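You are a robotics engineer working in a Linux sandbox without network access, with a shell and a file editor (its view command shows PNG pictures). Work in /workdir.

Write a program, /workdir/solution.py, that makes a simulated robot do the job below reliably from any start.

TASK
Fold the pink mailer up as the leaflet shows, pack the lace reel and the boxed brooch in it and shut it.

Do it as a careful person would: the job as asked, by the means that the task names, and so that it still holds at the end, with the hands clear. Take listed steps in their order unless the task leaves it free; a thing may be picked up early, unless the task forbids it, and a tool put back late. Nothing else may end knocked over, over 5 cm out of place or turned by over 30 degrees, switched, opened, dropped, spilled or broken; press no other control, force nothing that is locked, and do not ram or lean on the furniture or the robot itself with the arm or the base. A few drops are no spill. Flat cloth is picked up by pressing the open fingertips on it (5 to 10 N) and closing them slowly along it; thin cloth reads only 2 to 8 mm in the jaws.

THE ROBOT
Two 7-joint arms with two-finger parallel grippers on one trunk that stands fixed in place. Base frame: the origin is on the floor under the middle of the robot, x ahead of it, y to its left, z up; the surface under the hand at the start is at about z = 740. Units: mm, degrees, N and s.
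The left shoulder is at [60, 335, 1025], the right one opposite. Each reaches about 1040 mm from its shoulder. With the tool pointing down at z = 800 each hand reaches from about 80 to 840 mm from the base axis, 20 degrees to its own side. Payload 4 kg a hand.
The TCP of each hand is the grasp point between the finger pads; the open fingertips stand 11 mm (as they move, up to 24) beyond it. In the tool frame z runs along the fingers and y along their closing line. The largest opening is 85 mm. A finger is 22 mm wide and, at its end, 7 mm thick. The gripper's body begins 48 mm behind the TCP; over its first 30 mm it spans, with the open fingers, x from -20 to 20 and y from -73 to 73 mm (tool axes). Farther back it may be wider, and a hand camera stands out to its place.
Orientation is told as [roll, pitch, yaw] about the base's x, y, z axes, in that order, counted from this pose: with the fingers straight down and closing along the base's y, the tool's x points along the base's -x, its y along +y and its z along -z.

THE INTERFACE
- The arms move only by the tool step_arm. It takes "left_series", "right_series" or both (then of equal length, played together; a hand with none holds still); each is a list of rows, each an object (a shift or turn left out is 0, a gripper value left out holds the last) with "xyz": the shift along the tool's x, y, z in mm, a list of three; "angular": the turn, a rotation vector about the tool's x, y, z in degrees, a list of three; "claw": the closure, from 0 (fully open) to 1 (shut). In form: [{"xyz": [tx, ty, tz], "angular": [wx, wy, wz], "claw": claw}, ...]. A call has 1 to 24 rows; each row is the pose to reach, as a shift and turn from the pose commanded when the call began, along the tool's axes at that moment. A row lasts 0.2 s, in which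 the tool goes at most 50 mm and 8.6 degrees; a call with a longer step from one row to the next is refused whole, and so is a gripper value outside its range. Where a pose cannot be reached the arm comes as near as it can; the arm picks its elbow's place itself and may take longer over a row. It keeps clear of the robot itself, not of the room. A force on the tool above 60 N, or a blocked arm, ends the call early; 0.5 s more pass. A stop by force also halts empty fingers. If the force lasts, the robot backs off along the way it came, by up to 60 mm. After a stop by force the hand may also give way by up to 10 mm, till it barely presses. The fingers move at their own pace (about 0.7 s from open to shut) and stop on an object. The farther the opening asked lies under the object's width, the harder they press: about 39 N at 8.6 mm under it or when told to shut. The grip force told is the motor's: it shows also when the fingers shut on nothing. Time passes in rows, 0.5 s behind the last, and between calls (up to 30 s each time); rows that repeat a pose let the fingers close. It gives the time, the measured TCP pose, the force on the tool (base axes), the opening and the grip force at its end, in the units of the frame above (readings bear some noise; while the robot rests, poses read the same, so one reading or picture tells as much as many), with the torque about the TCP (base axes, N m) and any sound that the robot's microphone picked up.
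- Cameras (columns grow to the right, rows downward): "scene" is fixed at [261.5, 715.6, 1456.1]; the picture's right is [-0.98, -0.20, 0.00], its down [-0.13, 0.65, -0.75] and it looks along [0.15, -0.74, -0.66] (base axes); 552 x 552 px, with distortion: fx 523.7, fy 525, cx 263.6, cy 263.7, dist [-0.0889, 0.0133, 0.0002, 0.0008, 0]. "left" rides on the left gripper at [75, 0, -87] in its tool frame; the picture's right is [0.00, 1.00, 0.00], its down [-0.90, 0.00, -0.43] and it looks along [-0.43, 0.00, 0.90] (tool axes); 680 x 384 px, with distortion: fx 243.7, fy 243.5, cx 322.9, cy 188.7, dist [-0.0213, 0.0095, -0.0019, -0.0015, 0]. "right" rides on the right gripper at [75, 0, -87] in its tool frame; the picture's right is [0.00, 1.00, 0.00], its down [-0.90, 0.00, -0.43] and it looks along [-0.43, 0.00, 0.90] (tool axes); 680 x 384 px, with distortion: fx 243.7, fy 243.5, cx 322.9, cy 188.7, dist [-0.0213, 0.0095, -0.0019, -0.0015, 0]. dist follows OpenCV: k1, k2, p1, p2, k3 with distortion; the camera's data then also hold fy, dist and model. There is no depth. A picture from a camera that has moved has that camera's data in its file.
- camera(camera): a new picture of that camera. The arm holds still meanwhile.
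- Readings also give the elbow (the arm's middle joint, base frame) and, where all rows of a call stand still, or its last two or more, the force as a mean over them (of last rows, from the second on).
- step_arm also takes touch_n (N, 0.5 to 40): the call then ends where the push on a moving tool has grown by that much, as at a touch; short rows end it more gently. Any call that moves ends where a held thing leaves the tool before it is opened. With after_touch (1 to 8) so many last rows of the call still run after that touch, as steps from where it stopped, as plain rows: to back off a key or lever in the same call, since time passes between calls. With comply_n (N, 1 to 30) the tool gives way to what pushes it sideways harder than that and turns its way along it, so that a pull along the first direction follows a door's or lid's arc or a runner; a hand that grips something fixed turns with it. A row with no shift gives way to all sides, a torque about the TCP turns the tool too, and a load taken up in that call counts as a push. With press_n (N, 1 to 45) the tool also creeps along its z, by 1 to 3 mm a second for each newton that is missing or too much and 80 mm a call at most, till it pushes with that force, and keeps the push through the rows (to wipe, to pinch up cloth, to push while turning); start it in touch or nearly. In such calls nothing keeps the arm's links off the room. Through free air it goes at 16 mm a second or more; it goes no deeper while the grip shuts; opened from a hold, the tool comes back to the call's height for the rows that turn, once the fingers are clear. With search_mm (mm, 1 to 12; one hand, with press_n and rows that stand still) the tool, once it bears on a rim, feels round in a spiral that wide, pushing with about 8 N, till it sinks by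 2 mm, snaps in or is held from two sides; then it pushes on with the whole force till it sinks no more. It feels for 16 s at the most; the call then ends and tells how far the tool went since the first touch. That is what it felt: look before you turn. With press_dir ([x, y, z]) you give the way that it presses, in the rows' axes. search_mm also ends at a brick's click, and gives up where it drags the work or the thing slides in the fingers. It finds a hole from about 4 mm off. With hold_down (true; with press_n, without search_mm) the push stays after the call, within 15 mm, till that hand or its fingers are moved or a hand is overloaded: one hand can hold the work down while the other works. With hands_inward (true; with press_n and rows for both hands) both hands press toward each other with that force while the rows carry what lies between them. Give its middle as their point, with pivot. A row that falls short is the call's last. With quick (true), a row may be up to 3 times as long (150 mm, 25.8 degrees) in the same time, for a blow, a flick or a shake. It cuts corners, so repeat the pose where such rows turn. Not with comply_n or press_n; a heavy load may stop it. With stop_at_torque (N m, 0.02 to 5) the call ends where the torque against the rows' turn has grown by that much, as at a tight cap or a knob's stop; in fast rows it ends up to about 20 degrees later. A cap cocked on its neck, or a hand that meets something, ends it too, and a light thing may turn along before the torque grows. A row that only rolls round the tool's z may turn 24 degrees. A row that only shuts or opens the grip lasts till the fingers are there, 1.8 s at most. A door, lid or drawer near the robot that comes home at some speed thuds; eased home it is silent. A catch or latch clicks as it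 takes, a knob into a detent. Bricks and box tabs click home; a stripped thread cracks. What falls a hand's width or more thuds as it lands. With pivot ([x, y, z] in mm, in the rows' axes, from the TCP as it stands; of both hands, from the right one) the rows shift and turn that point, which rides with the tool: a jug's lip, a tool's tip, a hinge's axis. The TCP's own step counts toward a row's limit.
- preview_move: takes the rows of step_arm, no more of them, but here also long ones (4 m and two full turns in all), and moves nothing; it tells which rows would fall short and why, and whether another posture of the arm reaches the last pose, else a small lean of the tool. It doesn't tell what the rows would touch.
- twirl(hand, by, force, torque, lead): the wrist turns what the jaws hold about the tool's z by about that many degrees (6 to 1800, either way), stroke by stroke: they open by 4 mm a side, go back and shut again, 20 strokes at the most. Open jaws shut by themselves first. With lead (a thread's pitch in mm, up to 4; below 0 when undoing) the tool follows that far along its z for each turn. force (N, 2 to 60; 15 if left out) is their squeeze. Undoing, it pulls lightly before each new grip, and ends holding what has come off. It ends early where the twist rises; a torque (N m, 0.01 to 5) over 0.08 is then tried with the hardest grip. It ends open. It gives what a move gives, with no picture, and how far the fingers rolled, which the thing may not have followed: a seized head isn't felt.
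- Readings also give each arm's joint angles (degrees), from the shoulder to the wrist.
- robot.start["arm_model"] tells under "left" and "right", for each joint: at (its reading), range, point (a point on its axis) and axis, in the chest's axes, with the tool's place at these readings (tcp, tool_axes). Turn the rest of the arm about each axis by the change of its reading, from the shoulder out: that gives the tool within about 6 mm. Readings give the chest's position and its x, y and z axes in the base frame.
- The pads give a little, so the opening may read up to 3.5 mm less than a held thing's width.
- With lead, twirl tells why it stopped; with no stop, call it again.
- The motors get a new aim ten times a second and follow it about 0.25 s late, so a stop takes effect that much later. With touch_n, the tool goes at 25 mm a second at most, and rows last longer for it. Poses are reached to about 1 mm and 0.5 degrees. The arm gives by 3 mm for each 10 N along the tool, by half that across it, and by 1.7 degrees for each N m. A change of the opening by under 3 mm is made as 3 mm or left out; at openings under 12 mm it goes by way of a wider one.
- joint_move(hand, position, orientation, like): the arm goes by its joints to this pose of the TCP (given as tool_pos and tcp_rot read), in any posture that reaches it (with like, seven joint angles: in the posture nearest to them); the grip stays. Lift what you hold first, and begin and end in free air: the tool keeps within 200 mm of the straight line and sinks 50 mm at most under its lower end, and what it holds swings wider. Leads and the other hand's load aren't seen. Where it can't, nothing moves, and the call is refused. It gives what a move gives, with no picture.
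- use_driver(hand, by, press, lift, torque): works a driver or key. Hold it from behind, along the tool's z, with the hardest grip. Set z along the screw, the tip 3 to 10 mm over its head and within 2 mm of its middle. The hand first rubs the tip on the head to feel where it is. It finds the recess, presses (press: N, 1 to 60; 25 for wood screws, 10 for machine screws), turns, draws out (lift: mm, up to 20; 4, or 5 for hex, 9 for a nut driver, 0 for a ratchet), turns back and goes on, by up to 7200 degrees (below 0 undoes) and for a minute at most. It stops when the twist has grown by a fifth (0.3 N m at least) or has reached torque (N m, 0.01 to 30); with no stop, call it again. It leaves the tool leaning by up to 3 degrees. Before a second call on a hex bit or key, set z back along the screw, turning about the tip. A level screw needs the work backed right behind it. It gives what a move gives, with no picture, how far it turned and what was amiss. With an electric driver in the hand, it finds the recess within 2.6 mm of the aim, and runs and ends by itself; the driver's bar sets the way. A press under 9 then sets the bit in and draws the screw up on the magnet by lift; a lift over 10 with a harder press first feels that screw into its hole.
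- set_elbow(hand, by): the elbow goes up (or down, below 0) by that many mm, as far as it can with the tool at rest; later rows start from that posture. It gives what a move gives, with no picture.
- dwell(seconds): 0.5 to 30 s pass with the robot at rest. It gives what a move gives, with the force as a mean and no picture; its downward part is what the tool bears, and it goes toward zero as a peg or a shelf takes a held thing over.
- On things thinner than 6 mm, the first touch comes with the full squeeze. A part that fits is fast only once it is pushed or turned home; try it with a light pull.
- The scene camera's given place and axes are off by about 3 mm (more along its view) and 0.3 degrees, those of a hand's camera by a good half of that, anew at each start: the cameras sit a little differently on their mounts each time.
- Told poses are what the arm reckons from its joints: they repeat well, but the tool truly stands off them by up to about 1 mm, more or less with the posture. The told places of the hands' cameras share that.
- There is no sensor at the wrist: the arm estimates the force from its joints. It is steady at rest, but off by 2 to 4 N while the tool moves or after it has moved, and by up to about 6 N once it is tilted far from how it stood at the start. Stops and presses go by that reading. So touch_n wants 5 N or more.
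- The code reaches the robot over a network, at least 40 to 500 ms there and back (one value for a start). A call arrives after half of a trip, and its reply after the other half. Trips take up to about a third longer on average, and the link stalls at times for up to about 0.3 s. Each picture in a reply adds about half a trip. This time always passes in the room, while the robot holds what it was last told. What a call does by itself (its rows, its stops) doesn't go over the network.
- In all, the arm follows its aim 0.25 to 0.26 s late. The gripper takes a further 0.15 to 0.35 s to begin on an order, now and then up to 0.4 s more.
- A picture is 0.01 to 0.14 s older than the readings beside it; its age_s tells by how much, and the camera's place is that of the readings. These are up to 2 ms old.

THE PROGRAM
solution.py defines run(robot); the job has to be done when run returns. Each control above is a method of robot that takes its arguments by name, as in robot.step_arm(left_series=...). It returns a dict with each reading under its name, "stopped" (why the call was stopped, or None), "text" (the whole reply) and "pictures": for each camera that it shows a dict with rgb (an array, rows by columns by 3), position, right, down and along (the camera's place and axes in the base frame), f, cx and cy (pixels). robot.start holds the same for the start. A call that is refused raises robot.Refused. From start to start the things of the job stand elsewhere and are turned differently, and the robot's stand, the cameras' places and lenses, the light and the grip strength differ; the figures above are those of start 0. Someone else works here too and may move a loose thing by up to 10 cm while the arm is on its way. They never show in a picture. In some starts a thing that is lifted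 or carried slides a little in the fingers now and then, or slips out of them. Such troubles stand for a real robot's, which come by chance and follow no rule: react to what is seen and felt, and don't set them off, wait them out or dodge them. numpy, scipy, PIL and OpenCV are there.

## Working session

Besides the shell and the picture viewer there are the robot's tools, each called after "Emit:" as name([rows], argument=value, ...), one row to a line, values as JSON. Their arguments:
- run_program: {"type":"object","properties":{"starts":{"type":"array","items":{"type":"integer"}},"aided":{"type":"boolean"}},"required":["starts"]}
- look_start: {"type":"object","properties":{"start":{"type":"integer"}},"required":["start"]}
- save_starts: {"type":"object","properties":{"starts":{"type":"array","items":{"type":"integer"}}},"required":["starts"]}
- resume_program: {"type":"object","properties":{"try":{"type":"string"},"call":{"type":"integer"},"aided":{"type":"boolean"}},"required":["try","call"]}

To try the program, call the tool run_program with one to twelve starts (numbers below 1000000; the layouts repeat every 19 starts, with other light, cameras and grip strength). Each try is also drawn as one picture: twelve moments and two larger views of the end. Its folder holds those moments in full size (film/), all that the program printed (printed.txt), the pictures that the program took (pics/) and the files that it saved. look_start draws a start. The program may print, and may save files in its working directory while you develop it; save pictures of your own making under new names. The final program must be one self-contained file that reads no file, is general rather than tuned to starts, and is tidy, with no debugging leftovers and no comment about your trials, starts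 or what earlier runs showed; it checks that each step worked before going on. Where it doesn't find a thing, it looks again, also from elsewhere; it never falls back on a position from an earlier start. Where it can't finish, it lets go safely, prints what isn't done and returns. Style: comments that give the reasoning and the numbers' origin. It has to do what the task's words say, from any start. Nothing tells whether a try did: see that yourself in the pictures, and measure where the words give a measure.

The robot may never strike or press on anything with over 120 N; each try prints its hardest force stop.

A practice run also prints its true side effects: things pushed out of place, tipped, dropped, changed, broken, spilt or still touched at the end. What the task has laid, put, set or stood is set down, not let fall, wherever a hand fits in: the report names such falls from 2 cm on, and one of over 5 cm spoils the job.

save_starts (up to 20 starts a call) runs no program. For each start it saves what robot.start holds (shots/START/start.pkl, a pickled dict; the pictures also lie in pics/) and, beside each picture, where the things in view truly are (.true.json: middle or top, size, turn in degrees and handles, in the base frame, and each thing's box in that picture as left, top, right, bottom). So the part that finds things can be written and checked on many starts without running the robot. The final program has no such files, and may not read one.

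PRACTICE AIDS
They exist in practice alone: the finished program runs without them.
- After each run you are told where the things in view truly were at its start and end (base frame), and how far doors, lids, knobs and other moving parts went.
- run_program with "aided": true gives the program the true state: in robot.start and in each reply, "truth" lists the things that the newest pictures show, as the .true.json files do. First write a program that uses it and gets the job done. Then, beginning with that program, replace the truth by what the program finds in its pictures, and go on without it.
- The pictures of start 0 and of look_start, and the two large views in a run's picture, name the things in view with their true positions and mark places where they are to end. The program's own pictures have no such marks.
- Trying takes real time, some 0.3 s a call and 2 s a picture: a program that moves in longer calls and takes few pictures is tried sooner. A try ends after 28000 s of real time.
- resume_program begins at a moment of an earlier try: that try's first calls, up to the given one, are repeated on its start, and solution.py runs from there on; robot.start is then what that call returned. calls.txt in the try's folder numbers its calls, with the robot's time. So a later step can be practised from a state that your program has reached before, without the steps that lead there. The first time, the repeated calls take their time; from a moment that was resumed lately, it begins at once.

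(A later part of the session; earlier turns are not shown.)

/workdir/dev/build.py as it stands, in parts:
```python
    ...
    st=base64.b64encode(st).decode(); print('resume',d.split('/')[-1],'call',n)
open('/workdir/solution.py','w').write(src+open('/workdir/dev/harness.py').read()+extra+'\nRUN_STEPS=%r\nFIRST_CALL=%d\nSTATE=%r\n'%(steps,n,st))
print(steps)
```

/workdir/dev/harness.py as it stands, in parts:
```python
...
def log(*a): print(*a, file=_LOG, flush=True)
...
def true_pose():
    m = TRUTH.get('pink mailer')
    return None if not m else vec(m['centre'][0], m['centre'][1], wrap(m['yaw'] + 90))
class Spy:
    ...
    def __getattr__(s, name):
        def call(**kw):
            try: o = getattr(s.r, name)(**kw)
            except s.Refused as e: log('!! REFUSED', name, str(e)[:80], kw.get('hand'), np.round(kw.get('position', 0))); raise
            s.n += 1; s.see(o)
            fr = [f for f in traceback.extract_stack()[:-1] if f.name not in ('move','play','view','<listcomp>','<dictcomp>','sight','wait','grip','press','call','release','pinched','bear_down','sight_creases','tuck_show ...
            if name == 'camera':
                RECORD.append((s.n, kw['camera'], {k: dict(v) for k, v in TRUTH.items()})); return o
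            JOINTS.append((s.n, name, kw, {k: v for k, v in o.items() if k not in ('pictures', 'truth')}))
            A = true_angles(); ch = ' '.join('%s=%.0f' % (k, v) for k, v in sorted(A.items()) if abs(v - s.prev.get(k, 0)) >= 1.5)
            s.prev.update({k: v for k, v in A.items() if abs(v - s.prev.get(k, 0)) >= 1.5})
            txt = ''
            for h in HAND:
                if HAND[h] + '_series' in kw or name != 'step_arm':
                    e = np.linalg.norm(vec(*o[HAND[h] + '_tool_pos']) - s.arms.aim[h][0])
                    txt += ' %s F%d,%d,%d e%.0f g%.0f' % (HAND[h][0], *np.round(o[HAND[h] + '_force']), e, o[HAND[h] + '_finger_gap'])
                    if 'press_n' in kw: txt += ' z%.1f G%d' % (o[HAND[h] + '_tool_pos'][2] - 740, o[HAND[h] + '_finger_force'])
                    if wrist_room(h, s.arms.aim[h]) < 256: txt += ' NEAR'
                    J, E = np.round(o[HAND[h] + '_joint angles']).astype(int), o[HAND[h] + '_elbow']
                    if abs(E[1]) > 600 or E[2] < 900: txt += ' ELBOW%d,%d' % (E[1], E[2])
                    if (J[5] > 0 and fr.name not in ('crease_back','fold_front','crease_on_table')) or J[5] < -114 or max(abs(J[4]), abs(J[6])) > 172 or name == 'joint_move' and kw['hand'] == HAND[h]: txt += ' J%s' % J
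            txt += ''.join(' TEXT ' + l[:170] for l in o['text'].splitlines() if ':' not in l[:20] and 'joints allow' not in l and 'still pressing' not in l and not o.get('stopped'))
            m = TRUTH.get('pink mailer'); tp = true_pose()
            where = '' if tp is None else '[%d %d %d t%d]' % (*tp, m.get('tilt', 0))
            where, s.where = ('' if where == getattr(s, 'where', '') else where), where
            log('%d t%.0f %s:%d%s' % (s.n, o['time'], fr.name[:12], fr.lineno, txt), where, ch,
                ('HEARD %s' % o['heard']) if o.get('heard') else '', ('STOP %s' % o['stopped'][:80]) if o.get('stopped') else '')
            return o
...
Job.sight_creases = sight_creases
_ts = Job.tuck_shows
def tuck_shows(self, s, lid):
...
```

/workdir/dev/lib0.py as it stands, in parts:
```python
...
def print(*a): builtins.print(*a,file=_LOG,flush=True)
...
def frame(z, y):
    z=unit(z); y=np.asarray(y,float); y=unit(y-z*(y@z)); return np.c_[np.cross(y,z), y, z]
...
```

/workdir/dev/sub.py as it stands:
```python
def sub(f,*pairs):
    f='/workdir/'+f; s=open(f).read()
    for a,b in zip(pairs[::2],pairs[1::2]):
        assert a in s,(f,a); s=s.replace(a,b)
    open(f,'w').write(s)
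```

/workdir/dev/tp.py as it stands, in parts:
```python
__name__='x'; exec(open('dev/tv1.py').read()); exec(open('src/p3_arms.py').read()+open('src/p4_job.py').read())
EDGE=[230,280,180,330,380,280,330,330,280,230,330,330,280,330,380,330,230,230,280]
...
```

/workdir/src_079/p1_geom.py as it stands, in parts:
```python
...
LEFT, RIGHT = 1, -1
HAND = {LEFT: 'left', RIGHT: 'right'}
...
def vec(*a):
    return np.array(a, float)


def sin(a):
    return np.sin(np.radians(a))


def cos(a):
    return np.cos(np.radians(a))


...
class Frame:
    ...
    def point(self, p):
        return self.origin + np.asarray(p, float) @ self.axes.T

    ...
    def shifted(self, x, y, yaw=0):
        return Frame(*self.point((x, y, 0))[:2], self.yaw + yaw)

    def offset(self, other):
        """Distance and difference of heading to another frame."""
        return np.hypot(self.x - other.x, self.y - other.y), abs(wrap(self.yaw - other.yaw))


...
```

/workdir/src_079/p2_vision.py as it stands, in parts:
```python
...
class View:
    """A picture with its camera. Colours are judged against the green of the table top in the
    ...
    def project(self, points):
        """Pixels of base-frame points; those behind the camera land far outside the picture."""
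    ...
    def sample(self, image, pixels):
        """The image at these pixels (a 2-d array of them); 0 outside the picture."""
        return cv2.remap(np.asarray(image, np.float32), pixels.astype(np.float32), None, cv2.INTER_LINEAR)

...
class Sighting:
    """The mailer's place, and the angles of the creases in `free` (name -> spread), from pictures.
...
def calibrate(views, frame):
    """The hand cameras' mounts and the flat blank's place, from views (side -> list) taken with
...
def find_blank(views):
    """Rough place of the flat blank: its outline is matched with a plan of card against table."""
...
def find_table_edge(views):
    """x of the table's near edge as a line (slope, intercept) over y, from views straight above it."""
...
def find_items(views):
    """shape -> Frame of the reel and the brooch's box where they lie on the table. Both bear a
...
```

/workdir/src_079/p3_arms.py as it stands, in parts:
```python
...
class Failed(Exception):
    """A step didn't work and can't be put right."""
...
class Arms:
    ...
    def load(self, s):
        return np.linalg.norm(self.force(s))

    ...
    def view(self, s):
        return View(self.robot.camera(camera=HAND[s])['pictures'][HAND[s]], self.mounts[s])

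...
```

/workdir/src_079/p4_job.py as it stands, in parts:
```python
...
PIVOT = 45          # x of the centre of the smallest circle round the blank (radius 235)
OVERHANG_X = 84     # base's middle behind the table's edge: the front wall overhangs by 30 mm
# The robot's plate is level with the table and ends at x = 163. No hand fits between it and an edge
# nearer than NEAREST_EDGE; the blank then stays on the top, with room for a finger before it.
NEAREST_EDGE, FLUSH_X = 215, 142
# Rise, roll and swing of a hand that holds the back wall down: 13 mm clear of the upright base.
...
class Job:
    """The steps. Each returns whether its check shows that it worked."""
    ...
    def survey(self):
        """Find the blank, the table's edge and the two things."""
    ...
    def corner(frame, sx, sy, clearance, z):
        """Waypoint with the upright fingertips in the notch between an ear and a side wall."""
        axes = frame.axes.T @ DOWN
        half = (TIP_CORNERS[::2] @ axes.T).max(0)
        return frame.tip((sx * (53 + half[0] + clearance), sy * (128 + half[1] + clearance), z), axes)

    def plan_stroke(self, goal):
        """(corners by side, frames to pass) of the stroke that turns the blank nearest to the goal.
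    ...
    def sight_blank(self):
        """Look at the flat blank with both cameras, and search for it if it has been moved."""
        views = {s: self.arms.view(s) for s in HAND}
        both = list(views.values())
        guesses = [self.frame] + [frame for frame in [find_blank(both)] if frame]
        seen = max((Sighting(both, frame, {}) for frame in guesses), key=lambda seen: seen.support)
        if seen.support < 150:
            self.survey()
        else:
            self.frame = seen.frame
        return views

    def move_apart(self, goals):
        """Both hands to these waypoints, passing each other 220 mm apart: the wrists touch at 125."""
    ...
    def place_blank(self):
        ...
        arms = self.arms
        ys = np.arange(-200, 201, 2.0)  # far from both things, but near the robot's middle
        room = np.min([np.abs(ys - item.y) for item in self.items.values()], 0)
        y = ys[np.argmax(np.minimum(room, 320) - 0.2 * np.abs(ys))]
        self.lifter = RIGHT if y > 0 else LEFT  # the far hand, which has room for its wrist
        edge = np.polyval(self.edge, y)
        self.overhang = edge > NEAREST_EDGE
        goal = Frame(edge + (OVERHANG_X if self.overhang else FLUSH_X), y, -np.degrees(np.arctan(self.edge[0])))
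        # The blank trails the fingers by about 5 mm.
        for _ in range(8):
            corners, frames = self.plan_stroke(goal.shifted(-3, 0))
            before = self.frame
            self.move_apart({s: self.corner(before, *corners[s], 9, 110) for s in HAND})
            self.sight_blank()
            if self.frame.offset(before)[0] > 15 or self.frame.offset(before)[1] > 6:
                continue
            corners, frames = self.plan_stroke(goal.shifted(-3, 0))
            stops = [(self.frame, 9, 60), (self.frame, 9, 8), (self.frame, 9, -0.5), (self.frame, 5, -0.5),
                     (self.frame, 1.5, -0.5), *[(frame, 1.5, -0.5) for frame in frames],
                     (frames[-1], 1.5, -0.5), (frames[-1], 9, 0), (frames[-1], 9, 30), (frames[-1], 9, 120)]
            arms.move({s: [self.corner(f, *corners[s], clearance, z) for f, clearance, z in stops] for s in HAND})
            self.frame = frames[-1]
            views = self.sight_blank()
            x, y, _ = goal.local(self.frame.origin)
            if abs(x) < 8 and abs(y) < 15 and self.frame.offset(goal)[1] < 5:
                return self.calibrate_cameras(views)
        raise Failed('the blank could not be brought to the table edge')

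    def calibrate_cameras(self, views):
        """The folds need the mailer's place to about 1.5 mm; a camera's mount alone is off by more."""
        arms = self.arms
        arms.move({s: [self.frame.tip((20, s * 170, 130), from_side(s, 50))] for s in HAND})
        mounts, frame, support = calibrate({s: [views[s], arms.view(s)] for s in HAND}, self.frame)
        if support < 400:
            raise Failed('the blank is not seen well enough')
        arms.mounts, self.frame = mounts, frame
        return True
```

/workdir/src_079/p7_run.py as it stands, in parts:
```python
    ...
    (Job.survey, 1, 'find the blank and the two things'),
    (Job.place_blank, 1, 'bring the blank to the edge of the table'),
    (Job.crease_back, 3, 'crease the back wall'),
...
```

View /workdir/runs/079_start51/film.png

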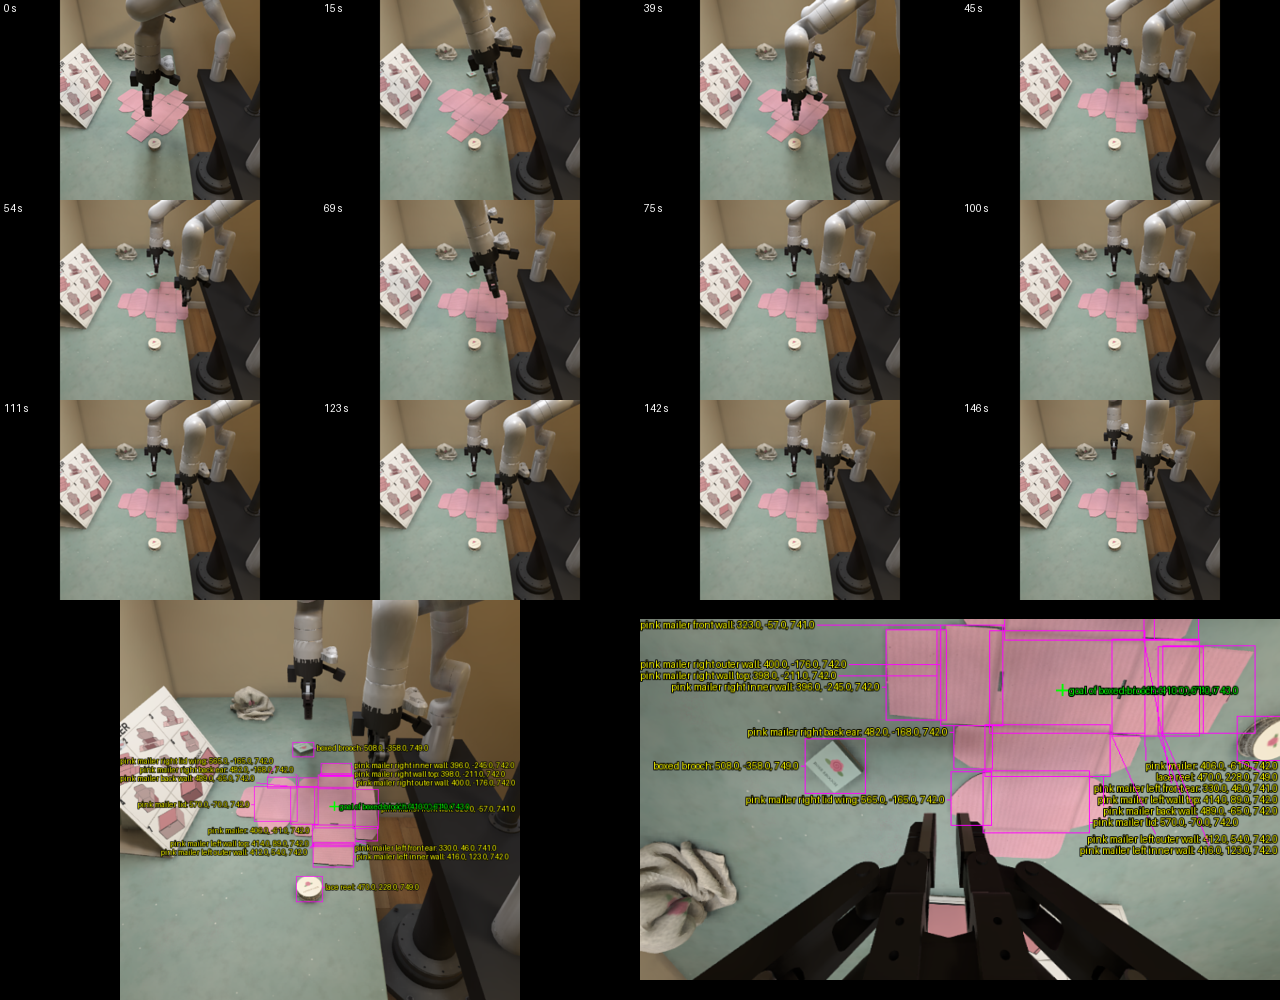

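```bash
cd /workdir && cat > dev/tv7.py <<'E'
import sys,glob,json
from PIL import Image
exec(''.join(open(f).read() for f in sorted(glob.glob('/workdir/src/p*.py'))))
np.set_printoptions(suppress=True,precision=1,linewidth=220)
def V(f):
    pic=json.load(open(f[:-4]+'.json')); pic['rgb']=np.array(Image.open(f).convert('RGB')); return View(pic)
for d in sys.argv[1:]:
    d=glob.glob('/workdir/runs/%s*'%d)[0]; files=sorted(f for f in glob.glob(d+'/pics/*.png') if not f.split('/')[-1].startswith('000'))[:30]
    fr=None
    for k in range(0,len(files)-1,2):
        both=[V(f) for f in files[k:k+2]]
        if k==0: edge=find_table_edge(both); print(d,'edge',edge*(57,1),{k:vec(v.x,v.y) for k,v in find_items(both).items()})
        g=[x for x in (fr,find_blank(both)) if x]
        S=[Sighting(both,x,{}) for x in g]; s=max(S,key=lambda s:s.support); fr=s.frame
        print(files[k].split('/')[-1],vec(fr.x,fr.y,fr.yaw),[x.support for x in S],'x-edge %.1f'%(fr.x-np.polyval(edge,fr.y)), 'z cam %.0f'%both[0].position[2], both[0].position[:2],both[1].position[:2])
E
python dev/tv7.py 079_start59 079_start51
```

```text
/workdir/runs/079_start59 edge [ -0.  181.3] {'round': array([312., 256.]), 'square': array([ 352., -366.])}
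008_left.png [391.7  71.1 -47.6] [615] x-edge 210.5 z cam 1135 [355.3 198.4] [ 356.  -200.9]
012_left.png [389.8  70.1 -47.8] [247, 242] x-edge 208.5 z cam 961 [376.6 226.8] [256.7 -86.4]
017_left.png [314.1 -54.1  -3. ] [215, 220] x-edge 132.8 z cam 970 [172.3  89.2] [ 319.  -199.9]
020_left.png [314.3 -54.4  -2.9] [210, 212] x-edge 132.9 z cam 960 [173.1  93.7] [ 305.1 -203.7]
024_left.png [313.9 -53.9  -3.2] [239, 236] x-edge 132.5 z cam 970 [171.8  89.7] [ 318.6 -199.7]
027_left.png [314.  -54.1  -3.1] [206, 208] x-edge 132.6 z cam 960 [173.6  94.3] [ 304.8 -204.1]
031_left.png [313.7 -54.4  -3.2] [223, 219] x-edge 132.3 z cam 970 [172.3  89.2] [ 318.3 -200.2]
034_left.png [313.7 -54.2  -3.2] [212, 209] x-edge 132.3 z cam 960 [173.  94.] [ 304.2 -204.5]
038_left.png [313.9 -53.6  -3. ] [219, 212] x-edge 132.6 z cam 970 [172.   89.7] [ 318.5 -199.8]
041_left.png [313.8 -53.8  -3. ] [214, 215] x-edge 132.4 z cam 960 [172.9  93.9] [ 305.3 -203.4]
045_left.png [313.4 -53.1  -3.1] [208, 219] x-edge 132.0 z cam 970 [172.   89.6] [ 318.2 -199.8]
048_left.png [313.2 -53.4  -3.2] [207, 209] x-edge 131.9 z cam 960 [172.6  95.1] [ 303.9 -203.5]
052_left.png [313.1 -53.3  -3.2] [235, 235] x-edge 131.7 z cam 970 [172.1  89.2] [ 318.6 -199.2]
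055_left.png [313.  -53.6  -3.2] [217, 216] x-edge 131.6 z cam 961 [172.8  94.9] [ 303.6 -202.7]
059_left.png [312.7 -54.3  -3.1] [217, 210] x-edge 131.3 z cam 970 [171.6  89.3] [ 318.7 -200.2]
/workdir/runs/079_start51 edge [  0.2 330.6] {'round': array([468., 230.])}
008_left.png [440.1  14.5 -35.3] [506] x-edge 109.5 z cam 1135 [354.2 201.8] [ 353.9 -198.9]
012_left.png [441.9  15.  -35.5] [204, 195] x-edge 111.3 z cam 960 [389.6 182.3] [ 338.7 -150.1]
016_left.png [406.4 -58.4  -3.1] [143, 138] x-edge 76.1 z cam 969 [262.   85.9] [ 407.5 -206.3]
019_left.png [405.6 -58.5  -3.1] [397, 391] x-edge 75.3 z cam 1135 [355.  202.7] [ 355.2 -198.6]
023_left.png [407.7 -58.9  -3.6] [134, 131] x-edge 77.4 z cam 960 [263.9  92.7] [ 395.3 -206.1]
026_left.png [405.6 -58.7  -3.1] [378, 375] x-edge 75.3 z cam 1135 [354.2 202.8] [ 353.9 -198.9]
030_left.png [406.2 -58.9  -3.1] [166, 168] x-edge 75.9 z cam 970 [261.8  86. ] [ 408.  -206.5]
033_left.png [407.  -59.3  -3.6] [133, 129] x-edge 76.6 z cam 960 [263.5  92.7] [ 395.7 -207.2]
036_left.png [404.9 -59.1  -3.1] [391, 386] x-edge 74.5 z cam 1135 [353.8 202.6] [ 355.1 -199.9]
041_left.png [405.2 -59.2  -3.1] [162, 164] x-edge 74.8 z cam 969 [261.6  85.7] [ 407.3 -205.7]
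044_left.png [406.1 -58.9  -3.7] [118, 118] x-edge 75.8 z cam 959 [263.5  93. ] [ 394.3 -206.5]
047_left.png [403.9 -58.6  -3.2] [382, 379] x-edge 73.6 z cam 1135 [354.7 202.4] [ 354.3 -199.1]
051_left.png [404.4 -58.7  -3. ] [157, 143] x-edge 74.1 z cam 969 [262.5  85.6] [ 407.4 -205.7]
054_left.png [405.6 -59.4  -3.6] [127, 129] x-edge 75.3 z cam 960 [262.5  92.9] [ 393.7 -206.6]
057_left.png [403.4 -59.2  -3.1] [382, 365] x-edge 73.1 z cam 1135 [355.1 203.1] [ 355.1 -199.5]
```

```bash
cd /workdir && cat > /tmp/v.py <<'E'
import sys,glob,json
sys.argv=['x']
exec(open('/workdir/dev/tv7.py').read())
from PIL import Image
rows=[]
for f in ('008_left','009_right','023_left','024_right'):
    v=V('/workdir/runs/079_start51/pics/%s.png'%f)
    m=np.zeros_like(v.rgb); m[v.pink]=(255,0,0); m[v.table]=(0,160,0)
    rows.append(np.hstack([v.rgb,m]))
Image.fromarray(np.vstack(rows).astype(np.uint8)).resize((1020,1152)).save('/workdir/m2.png')
E
python /tmp/v.py
```

```text
(no output)
```

View /workdir/m2.png

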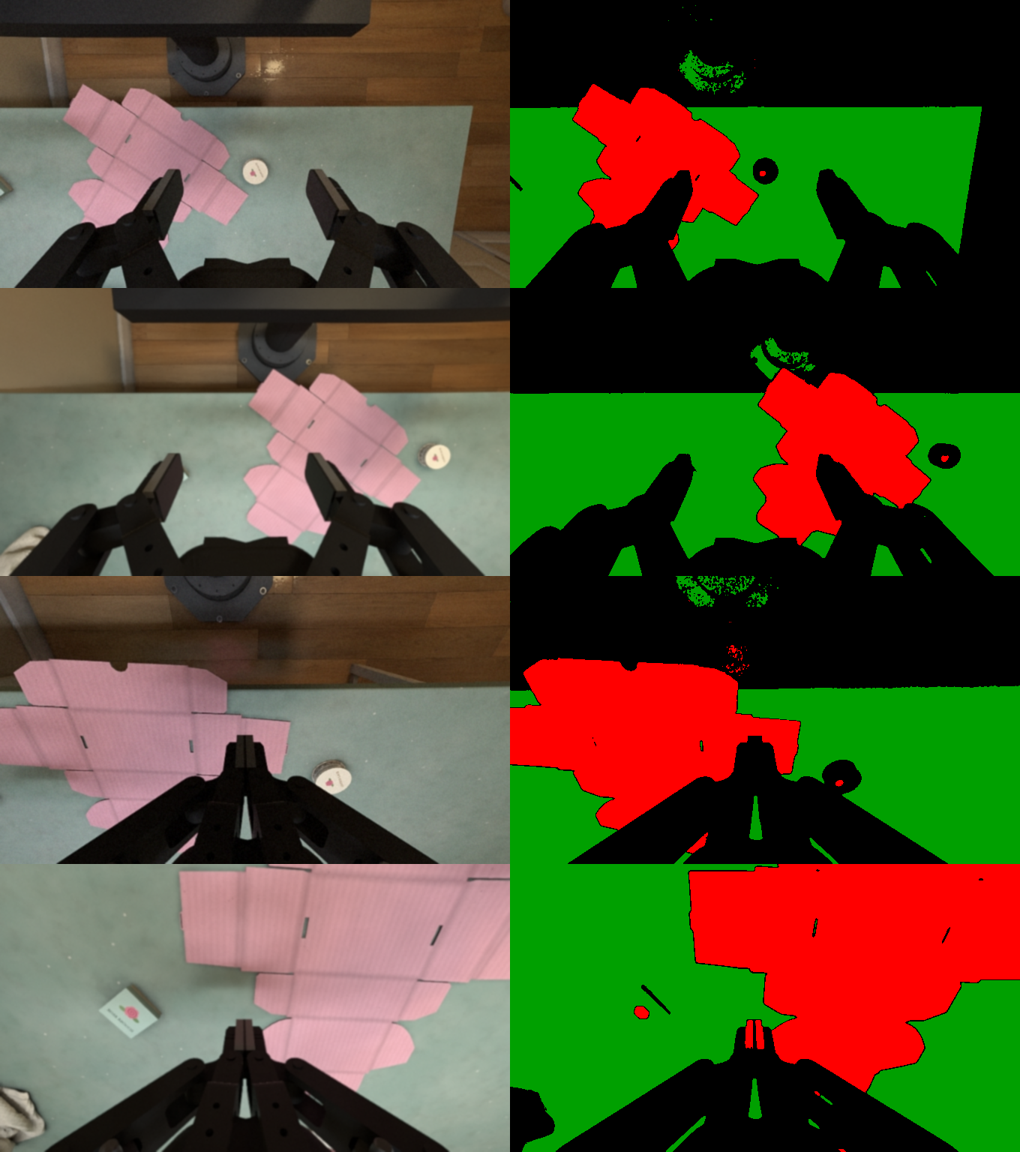

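```bash
cd /workdir && grep -h -E "look_down|move_apart|calibrate_ca" runs/0[4-7]*/log.txt | grep -E "\[[0-9]+ -?[0-9]+ -?[0-9]+ t" | awk '$1>6' | cut -c1-150 | head -10
cat > dev/tv8.py <<'E'
# margins of the blank's sightings and of the calibration, on recorded runs
import sys,glob,json,re
A=sys.argv[1:]; sys.argv=['x']
exec(open('/workdir/dev/tv7.py').read())
rng=np.random.default_rng(0)
def one(d):
    calls=[l.split() for l in open(d+'/calls.txt')]
    files=sorted(f for f in glob.glob(d+'/pics/*.png') if not f.split('/')[-1].startswith('000'))
    out='';fr=None;prev=None
    for k in range(0,min(len(files)-1,24),2):
        both=[V(f) for f in files[k:k+2]]
        side=abs(both[0].axes[2][1])>.2 and k>0
        if side:
            m,f,sup=calibrate({LEFT:[prev[0],both[0]],RIGHT:[prev[1],both[1]]},fr); out+=' CAL %d x-e %.0f yaw %.1f'%(sup,f.x-np.polyval(edge,f.y),f.yaw); break
        if k==0: edge=find_table_edge(both)
        g=[x for x in (fr,find_blank(both)) if x]
        s=max([Sighting(both,x,{}) for x in g],key=lambda s:s.support); fr=s.frame; prev=both
        out+=' %d'%s.support
        if k:
            t=rng.uniform(0,360); w=Sighting(both,fr.shifted(90*cos(t),90*sin(t),20),{})
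            if w.frame.offset(fr)[0]>5: out+='(f%d)'%w.support
    return d[-11:]+out
from multiprocessing import Pool
D=[d for a in A for d in sorted(glob.glob('/workdir/runs/%s*'%a))]
with Pool(4) as p:
    for r in p.imap(one,D): print(r,flush=True)
E
nproc; OMP_NUM_THREADS=1 python dev/tv8.py 069 070 071 073 079 062 065
```

```text
10 t17 calibrate_ca:699 l F[ 1  0 -2] e0 g0 r F[ 0 -1  1] e1 g0 [469 12 2 t0]   
11 t32 calibrate_ca:699 l F[ 1  1 -1] e1 g0 r F[1 0 1] e1 g0 [415 -136 -2 t0]   
2
069_start10 726 256 187 CAL 767 x-e 84 yaw -0.9
069_start13 623 397 257 CAL 686 x-e 78 yaw -3.6
/069_start2 524 261 254 222 248 CAL 902 x-e 137 yaw -3.1
/069_start7 690 299 290 286 267 CAL 759 x-e 89 yaw 3.1
070_start10 723 226 195 CAL 781 x-e 85 yaw -1.0
070_start15 522 178 190 CAL 670 x-e 89 yaw -3.0
070_start16 851 246 231 CAL 759 x-e 88 yaw 1.5
/070_start7 698 305 292 262 296 237 282 264 253 CAL 779 x-e 81 yaw 3.0
071_start38 956 299 263 CAL 776 x-e 89 yaw -3.0
071_start43 726 358 293 CAL 809 x-e 86 yaw -2.6
071_start50 583 181 180 CAL 750 x-e 90 yaw -2.9
071_start56 720 292 286 265 301 CAL 755 x-e 93 yaw -3.7
073_start39 741 280 262 CAL 751 x-e 89 yaw -2.7
073_start40 742 276 261 CAL 872 x-e 134 yaw -5.6
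073_start41 669 288(f9) 282 CAL 784 x-e 85 yaw 1.2
073_start42 272 253 210 CAL 741 x-e 86 yaw 2.1
073_start47 604 228 211 CAL 749 x-e 88 yaw -2.1
073_start49 619 243 233 CAL 768 x-e 90 yaw 3.4
073_start52 622 283 205 CAL 759 x-e 90 yaw 3.1
073_start55 464 217 224 213 253 CAL 708 x-e 88 yaw -3.3
079_start44 643 259 263 CAL 768 x-e 87 yaw -2.6
079_start45 533 283 275 289 220 CAL 786 x-e 86 yaw 2.6
079_start46 523 231 193 CAL 796 x-e 89 yaw -2.8
079_start51 506 204 143 397 134 378 168 133 391 164 118 382
079_start54 758 314 309 CAL 792 x-e 89 yaw 2.6
079_start59 615 247 220 212 239 208 223 212 219 215 219 209
079_start60 591 243 229 CAL 802 x-e 88 yaw 1.2
079_start61 355 283 205 CAL 710 x-e 91 yaw 2.7
062_start19 787 260 226 CAL 738 x-e 88 yaw -1.8
062_start28 794 292 253 CAL 717 x-e 89 yaw -2.8
062_start33 562 310 311 CAL 797 x-e 82 yaw -2.2
062_start35 529 247 242 CAL 755 x-e 90 yaw 1.8
065_start17 637 181 205 CAL 745 x-e 91 yaw -2.9
065_start20 504 202 146 501 CAL 1250 x-e 88 yaw -2.2
065_start24 744 402 284 CAL 770 x-e 83 yaw -2.1
065_start31 613 204 300 CAL 706 x-e 91 yaw -3.5
```

```bash
cd /workdir && cat > /tmp/e.py <<'E'
exec(open('dev/sub.py').read())
sub('src/p4_job.py','''OVERHANG_X = 84     # base's middle behind the table's edge: the front wall overhangs by 30 mm''',
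'''OVERHANG_X = 87     # base's middle behind the table's edge: the front wall overhangs by 26 mm''',
'''NEAREST_EDGE, FLUSH_X = 215, 142''','''NEAREST_EDGE, FLUSH_X = 215, 143''',
'''        """Look at the flat blank with both cameras, and search for it if it has been moved."""
''','''        """Look at the flat blank with both cameras. Returns the views; None if it had to be searched
        for. They show over 110 points of its outline even before the cameras are calibrated."""
''',
'''        if seen.support < 150:
            self.survey()
        else:
            self.frame = seen.frame
        return views
''','''        if seen.support < 70:
            self.survey()
            return None
        self.frame = seen.frame
        return views
''',
'''        # The blank trails the fingers by about 5 mm.
        for _ in range(8):
            corners, frames = self.plan_stroke(goal.shifted(-3, 0))
            before = self.frame
            self.move_apart({s: self.corner(before, *corners[s], 9, 110) for s in HAND})
            self.sight_blank()
            if self.frame.offset(before)[0] > 15 or self.frame.offset(before)[1] > 6:
                continue
            corners, frames = self.plan_stroke(goal.shifted(-3, 0))
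            stops = [(self.frame, 9, 60), (self.frame, 9, 8), (self.frame, 9, -0.5), (self.frame, 5, -0.5),
''','''        # The cage leaves the blank a play of 7 mm and 4 degrees. As a rule it trails on the far side,
        # so the fingers aim short; if it ends too near, they aim that much farther out.
        beyond = -6
        for _ in range(8):
            before, (corners, _) = self.frame, self.plan_stroke(goal.shifted(beyond, 0))
            self.move_apart({s: self.corner(before, *corners[s], 9, 110) for s in HAND})
            if not self.sight_blank() or self.frame.offset(before)[0] > 15 or self.frame.offset(before)[1] > 6:
                continue
            planned, (corners, frames) = corners, self.plan_stroke(goal.shifted(beyond, 0))
            if corners != planned:
                self.move_apart({s: self.corner(self.frame, *corners[s], 9, 110) for s in HAND})
            stops = [(self.frame, 9, 60), (self.frame, 9, 8), (self.frame, 9, -0.5), (self.frame, 5, -0.5),
''',
'''            if abs(x) < 8 and abs(y) < 15 and self.frame.offset(goal)[1] < 5:
                return self.calibrate_cameras(views)
''','''            if views and abs(x) < 20 and abs(y) < 15 and self.frame.offset(goal)[1] < 7:
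                if abs(x) < 8:
                    return self.calibrate_cameras(views)
                beyond = max(beyond - x, -6)
''',
'''        if support < 400:
            raise Failed('the blank is not seen well enough')
''','''        if support < 400:  # of about 750: it has been moved between the views
            self.survey()
            return False
''')
sub('src/p7_run.py',"(Job.place_blank, 1,","(Job.place_blank, 2,")
sub('dev/harness.py','''_ts = Job.tuck_shows''','''_sb = Job.sight_blank
def sight_blank(self):
    r = _sb(self); f = self.frame; tp = true_pose()
    log('   blank x-e %.1f yaw %.1f' % (f.x - np.polyval(self.edge, f.y), f.yaw), '' if tp is None else vec(f.x, f.y, f.yaw) - tp, '' if r else 'LOST'); return r
Job.sight_blank = sight_blank
_cs = Job.card_shows
def card_shows(self, s, spots):
    v = self.arms.view(s); px = v.project(self.frame.point(spots))[None]
    log('   card %.2f' % v.sample(v.pink, px).mean(), v.sample(v.rgb, px).mean((0, 1)).round(), 'table', np.median(v.rgb[v.table], 0).round())
    return v.sample(v.pink, px).mean() > 0.5
Job.card_shows = card_shows
_ts = Job.tuck_shows''', "'sight_creases','tuck_shows')", "'sight_creases','tuck_shows','card_shows')")
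E
python /tmp/e.py; sed -n '/def place_blank/,$p' src/p4_job.py; cat dev/S; python dev/fake.py | sed 's/crease_ba[^|]*//' | cut -c1-90 | grep -v -E "t[34][0-9][0-9] (\||$)"; python dev/build.py ..
```

```text
    def place_blank(self):
        """Slide the blank between the two things and square to the table's edge. Where there is room
        its front wall overhangs, since card this thin is hard to get hold of on the bare top."""
        arms = self.arms
        ys = np.arange(-200, 201, 2.0)  # far from both things, but near the robot's middle
        room = np.min([np.abs(ys - item.y) for item in self.items.values()], 0)
        y = ys[np.argmax(np.minimum(room, 320) - 0.2 * np.abs(ys))]
        self.lifter = RIGHT if y > 0 else LEFT  # the far hand, which has room for its wrist
        edge = np.polyval(self.edge, y)
        self.overhang = edge > NEAREST_EDGE
        goal = Frame(edge + (OVERHANG_X if self.overhang else FLUSH_X), y, -np.degrees(np.arctan(self.edge[0])))
        # The cage leaves the blank a play of 7 mm and 4 degrees. As a rule it trails on the far side,
        # so the fingers aim short; if it ends too near, they aim that much farther out.
        beyond = -6
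        for _ in range(8):
            before, (corners, _) = self.frame, self.plan_stroke(goal.shifted(beyond, 0))
            self.move_apart({s: self.corner(before, *corners[s], 9, 110) for s in HAND})
            if not self.sight_blank() or self.frame.offset(before)[0] > 15 or self.frame.offset(before)[1] > 6:
                continue
            planned, (corners, frames) = corners, self.plan_stroke(goal.shifted(beyond, 0))
            if corners != planned:
                self.move_apart({s: self.corner(self.frame, *corners[s], 9, 110) for s in HAND})
            stops = [(self.frame, 9, 60), (self.frame, 9, 8), (self.frame, 9, -0.5), (self.frame, 5, -0.5),
                     (self.frame, 1.5, -0.5), *[(frame, 1.5, -0.5) for frame in frames],
                     (frames[-1], 1.5, -0.5), (frames[-1], 9, 0), (frames[-1], 9, 30), (frames[-1], 9, 120)]
            arms.move({s: [self.corner(f, *corners[s], clearance, z) for f, clearance, z in stops] for s in HAND})
            self.frame = frames[-1]
            views = self.sight_blank()
            x, y, _ = goal.local(self.frame.origin)
            if views and abs(x) < 20 and abs(y) < 15 and self.frame.offset(goal)[1] < 7:
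                if abs(x) < 8:
                    return self.calibrate_cameras(views)
                beyond = max(beyond - x, -6)
        raise Failed('the blank could not be brought to the table edge')

    def calibrate_cameras(self, views):
        """The folds need the mailer's place to about 1.5 mm; a camera's mount alone is off by more."""
        arms = self.arms
        arms.move({s: [self.frame.tip((20, s * 170, 130), from_side(s, 50))] for s in HAND})
        mounts, frame, support = calibrate({s: [views[s], arms.view(s)] for s in HAND}, self.frame)
        if support < 400:  # of about 750: it has been moved between the views
            self.survey()
            return False
        arms.mounts, self.frame = mounts, frame
        return True
#!/usr/bin/env python3
import sys,glob,re
for d in sorted(glob.glob('/workdir/runs/%s*'%sys.argv[1])):
    try: L=open(d+'/log.txt').read().splitlines()
    except Exception: continue
    print('#',d.split('/')[-1]); errs=[]; out=[]
    for i,l in enumerate(L):
        l=l.rstrip()
        m=re.match(r' +sight \[(.*?)\].* n(\d+)',l)
        if m: errs.append('%s/%s'%(','.join('%.0f'%float(x) for x in m.group(1).split()),m.group(2))); continue
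        F=[max(abs(int(v)) for v in f) for f in re.findall(r'F(-?\d+),(-?\d+),(-?\d+)',l)]
        if l.startswith('== shut_lid') : out+=[x.split('seen')[0] for x in L[i+1:i+3] if 'true' in x]
        if l.startswith('== hold_back_wall'): out.append('grip '+' '.join(re.findall(r'z[\d.]+ G\d+',''.join(L[i:i+4]))))
        if re.search(r'^!!|STOP (?!.*held thing)|TEXT|ELBOW|Error|Failed|ALL DONE|swing:.*l=6[0-3]|tuck_shows True|line \d+',l) or (F and max(F)>36) or ('take_posture' in l and int(l.split()[0])>6): out.append(l[:190])
    print('  sights',' '.join(errs)); print('\n'.join('  '+o for o in out))
['survey', 'place_blank', 'crease_back', 'fold_front', 'hold_back_wall', 'move_in', 'first_ears', 'first_raise', 'first_roll', 'change_hands', 'second_ears', 'second_raise', 'second_roll', 'let_go_of_box', 'pack_reel', 'pack_brooch', 'hold_lid', 'first_wing', 'hold_wing', 'second_wing', 'tuck_in', 'shut_lid', 'clear_hands']
```

Emit:
run_program(starts=[59,51], aided=true)

```text
start 59: the program ran to its end; ended at 462 s after 213 calls; force stops 0; side effects: none; picture: runs/080_start59/film.png
truly, at the start (base frame, mm): pink mailer middle [392.0, 73.0, 741.0], turned -138.0 degrees; lace reel middle [313.0, 259.0, 749.0], turned 170.0 degrees; pink mailer inside top [395.0, 70.0, 743.0], turned -138.0 degrees; boxed brooch middle [352.0, -366.0, 749.0], turned -66.0 degrees; pink mailer tuck flap middle [556.0, -106.0, 741.0], turned to -0.0 degrees (shut 90.0, open 0.0); pink mailer right lid wing middle [433.0, -113.0, 741.0], turned to 0.0 degrees (shut 90.0, open 0.0); pink mailer lid middle [503.0, -49.0, 741.0], turned to -0.0 degrees (shut 90.0, open 0.0); mailer leaflet middle [737.0, -5.0, 873.0], turned -94.0 degrees; pink mailer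 right back ear middle [372.0, -57.0, 741.0], turned to 0.0 degrees (shut 90.0, open 0.0); pink mailer left lid wing middle [573.0, 16.0, 741.0], turned to 0.0 degrees (shut 90.0, open 0.0); pink mailer back wall middle [449.0, 11.0, 741.0], turned to -0.0 degrees (shut 90.0, open 0.0); pink mailer left inner wall middle [528.0, 197.0, 741.0], turned to -0.0 degrees (shut 90.0, open 0.0); pink mailer left wall top middle [503.0, 174.0, 741.0], turned to -0.0 degrees (shut 90.0, open 0.0); pink mailer left front ear middle [413.0, 202.0, 741.0], turned to -0.0 degrees (shut 90.0, open 0.0); pink mailer left outer wall middle [477.0, 150.0, 741.0], turned to -0.0 degrees (shut 90.0, open 0.0); pink mailer left back ear middle [523.0, 82.0, 741.0], turned to 0.0 degrees (shut 90.0, open 0.0)
truly, at the end (base frame, mm): pink mailer left wall top middle [429.0, 45.0, 805.0], turned to 90.3 degrees (shut 90.0, open 0.0); pink mailer right wall top middle [425.0, -116.0, 804.0], turned to 94.5 degrees (shut 90.0, open 0.0); pink mailer left outer wall middle [429.0, 48.0, 773.0], turned to 89.6 degrees (shut 90.0, open 0.0); pink mailer right outer wall middle [425.0, -119.0, 773.0], turned to 89.6 degrees (shut 90.0, open 0.0); pink mailer left lid wing middle [430.0, 31.0, 780.0], turned to 103.3 degrees (shut 90.0, open 0.0); pink mailer right lid wing middle [427.0, -106.0, 779.0], turned to 93.7 degrees (shut 90.0, open 0.0); pink mailer right inner wall middle [425.0, -112.0, 773.0], turned to 84.9 degrees (shut 90.0, open 0.0); pink mailer lid middle [428.0, -35.0, 802.0], turned to 91.5 degrees (shut 90.0, open 0.0); pink mailer front wall middle [375.0, -34.0, 773.0], turned to 89.2 degrees (shut 90.0, open 0.0); pink mailer tuck flap middle [378.0, -34.0, 772.0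], turned to 88.1 degrees (shut 90.0, open 0.0); pink mailer back wall middle [478.0, -37.0, 773.0], turned to 91.2 degrees (shut 90.0, open 0.0); mailer leaflet middle [737.0, -5.0, 873.0], turned -94.0 degrees
truly, parts that move: pink mailer tuck flap turns from 90 (shut) to 0 (open) degrees: -0 at the start, -0 to 111.6 on the way, 88.1 at the end; pink mailer right lid wing turns from 90 (shut) to 0 (open) degrees: 0 at the start, -0.4 to 167.8 on the way, 93.7 at the end; pink mailer lid turns from 90 (shut) to 0 (open) degrees: -0 at the start, -0 to 91.5 on the way, 91.5 at the end; pink mailer right back ear turns from 90 (shut) to 0 (open) degrees: 0 at the start, 0 to 162.5 on the way, 89.5 at the end; pink mailer left lid wing turns from 90 (shut) to 0 (open) degrees: 0 at the start, 0 to 172 on the way, 103.3 at the end; pink mailer back wall turns from 90 (shut) to 0 (open) degrees: -0 at the start, -0.1 to 91.2 on the way, 91.2 at the end; pink mailer left inner wall turns from 90 (shut) to 0 (open) degrees: -0 at the start, -0 to 110 on the way, 89 at the end; pink mailer left wall top turns from 90 (shut) to 0 (open) degrees: -0 at the start, -0.2 to 99.3 on the way, 90.3 at the end

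start 51: the program ran to its end; ended at 408 s after 208 calls; force stops 0; side effects: none; picture: runs/080_start51/film.png
truly, at the start (base frame, mm): pink mailer middle [443.0, 12.0, 741.0], turned -125.0 degrees; lace reel middle [470.0, 228.0, 749.0], turned -154.0 degrees; pink mailer inside top [446.0, 10.0, 743.0], turned -125.0 degrees; boxed brooch middle [508.0, -358.0, 749.0], turned 35.0 degrees; pink mailer left inner wall middle [549.0, 162.0, 741.0], turned to -0.0 degrees (shut 90.0, open 0.0); pink mailer left front ear middle [436.0, 143.0, 741.0], turned to -0.0 degrees (shut 90.0, open 0.0); pink mailer left wall top middle [529.0, 135.0, 741.0], turned to -0.0 degrees (shut 90.0, open 0.0); pink mailer left outer wall middle [509.0, 106.0, 741.0], turned to -0.0 degrees (shut 90.0, open 0.0); pink mailer left back ear middle [569.0, 49.0, 741.0], turned to 0.0 degrees (shut 90.0, open 0.0); pink mailer front wall middle [375.0, 60.0, 741.0], turned to 0.0 degrees (shut 90.0, open 0.0); pink mailer right lid wing middle [522.0, -160.0, 741.0], turned to 0.0 degrees (shut 90.0, open 0.0); pink mailer right back ear middle [450.0, -118.0, 741.0], turned to 0.0 degrees (shut 90.0, open 0.0); pink mailer right inner wall middle [336.0, -137.0, 741.0], turned to -0.0 degrees (shut 90.0, open 0.0); pink mailer right wall top middle [356.0, -110.0, 741.0], turned to -0.0 degrees (shut 90.0, open 0.0); pink mailer back wall middle [511.0, -36.0, 741.0], turned to -0.0 degrees (shut 90.0, open 0.0); pink mailer right outer wall middle [376.0, -81.0, 741.0], turned to -0.0 degrees (shut 90.0, open 0.0)
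truly, at the end (base frame, mm): pink mailer right wall top middle [443.0, -120.0, 804.0], turned to 94.3 degrees (shut 90.0, open 0.0); pink mailer left wall top middle [450.0, 40.0, 805.0], turned to 89.3 degrees (shut 90.0, open 0.0); pink mailer right outer wall middle [443.0, -124.0, 773.0], turned to 89.6 degrees (shut 90.0, open 0.0); pink mailer left outer wall middle [450.0, 43.0, 773.0], turned to 89.6 degrees (shut 90.0, open 0.0); pink mailer right lid wing middle [445.0, -110.0, 779.0], turned to 94.5 degrees (shut 90.0, open 0.0); pink mailer right inner wall middle [444.0, -116.0, 773.0], turned to 85.0 degrees (shut 90.0, open 0.0); pink mailer left lid wing middle [451.0, 26.0, 780.0], turned to 103.3 degrees (shut 90.0, open 0.0); pink mailer lid middle [447.0, -40.0, 802.0], turned to 91.5 degrees (shut 90.0, open 0.0); pink mailer front wall middle [395.0, -38.0, 773.0], turned to 89.2 degrees (shut 90.0, open 0.0); pink mailer tuck flap middle [398.0, -38.0, 772.0], turned to 88.1 degrees (shut 90.0, open 0.0); pink mailer back wall middle [498.0, -42.0, 773.0], turned to 91.2 degrees (shut 90.0, open 0.0)
truly, parts that move: pink mailer left inner wall turns from 90 (shut) to 0 (open) degrees: -0 at the start, -0 to 109.8 on the way, 90.1 at the end; pink mailer left front ear turns from 90 (shut) to 0 (open) degrees: -0 at the start, -37.2 to 161.5 on the way, 89.4 at the end; pink mailer left wall top turns from 90 (shut) to 0 (open) degrees: -0 at the start, -0 to 98.7 on the way, 89.3 at the end; pink mailer left outer wall turns from 90 (shut) to 0 (open) degrees: -0 at the start, -0 to 90.3 on the way, 89.6 at the end; pink mailer left back ear turns from 90 (shut) to 0 (open) degrees: 0 at the start, -0.3 to 161 on the way, 89.5 at the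 end; pink mailer front wall turns from 90 (shut) to 0 (open) degrees: 0 at the start, 0 to 140.5 on the way, 89.2 at the end; pink mailer right lid wing turns from 90 (shut) to 0 (open) degrees: 0 at the start, -0.3 to 170.9 on the way, 94.5 at the end; pink mailer right back ear turns from 90 (shut) to 0 (open) degrees: 0 at the start, 0 to 165.1 on the way, 89.5 at the end
```

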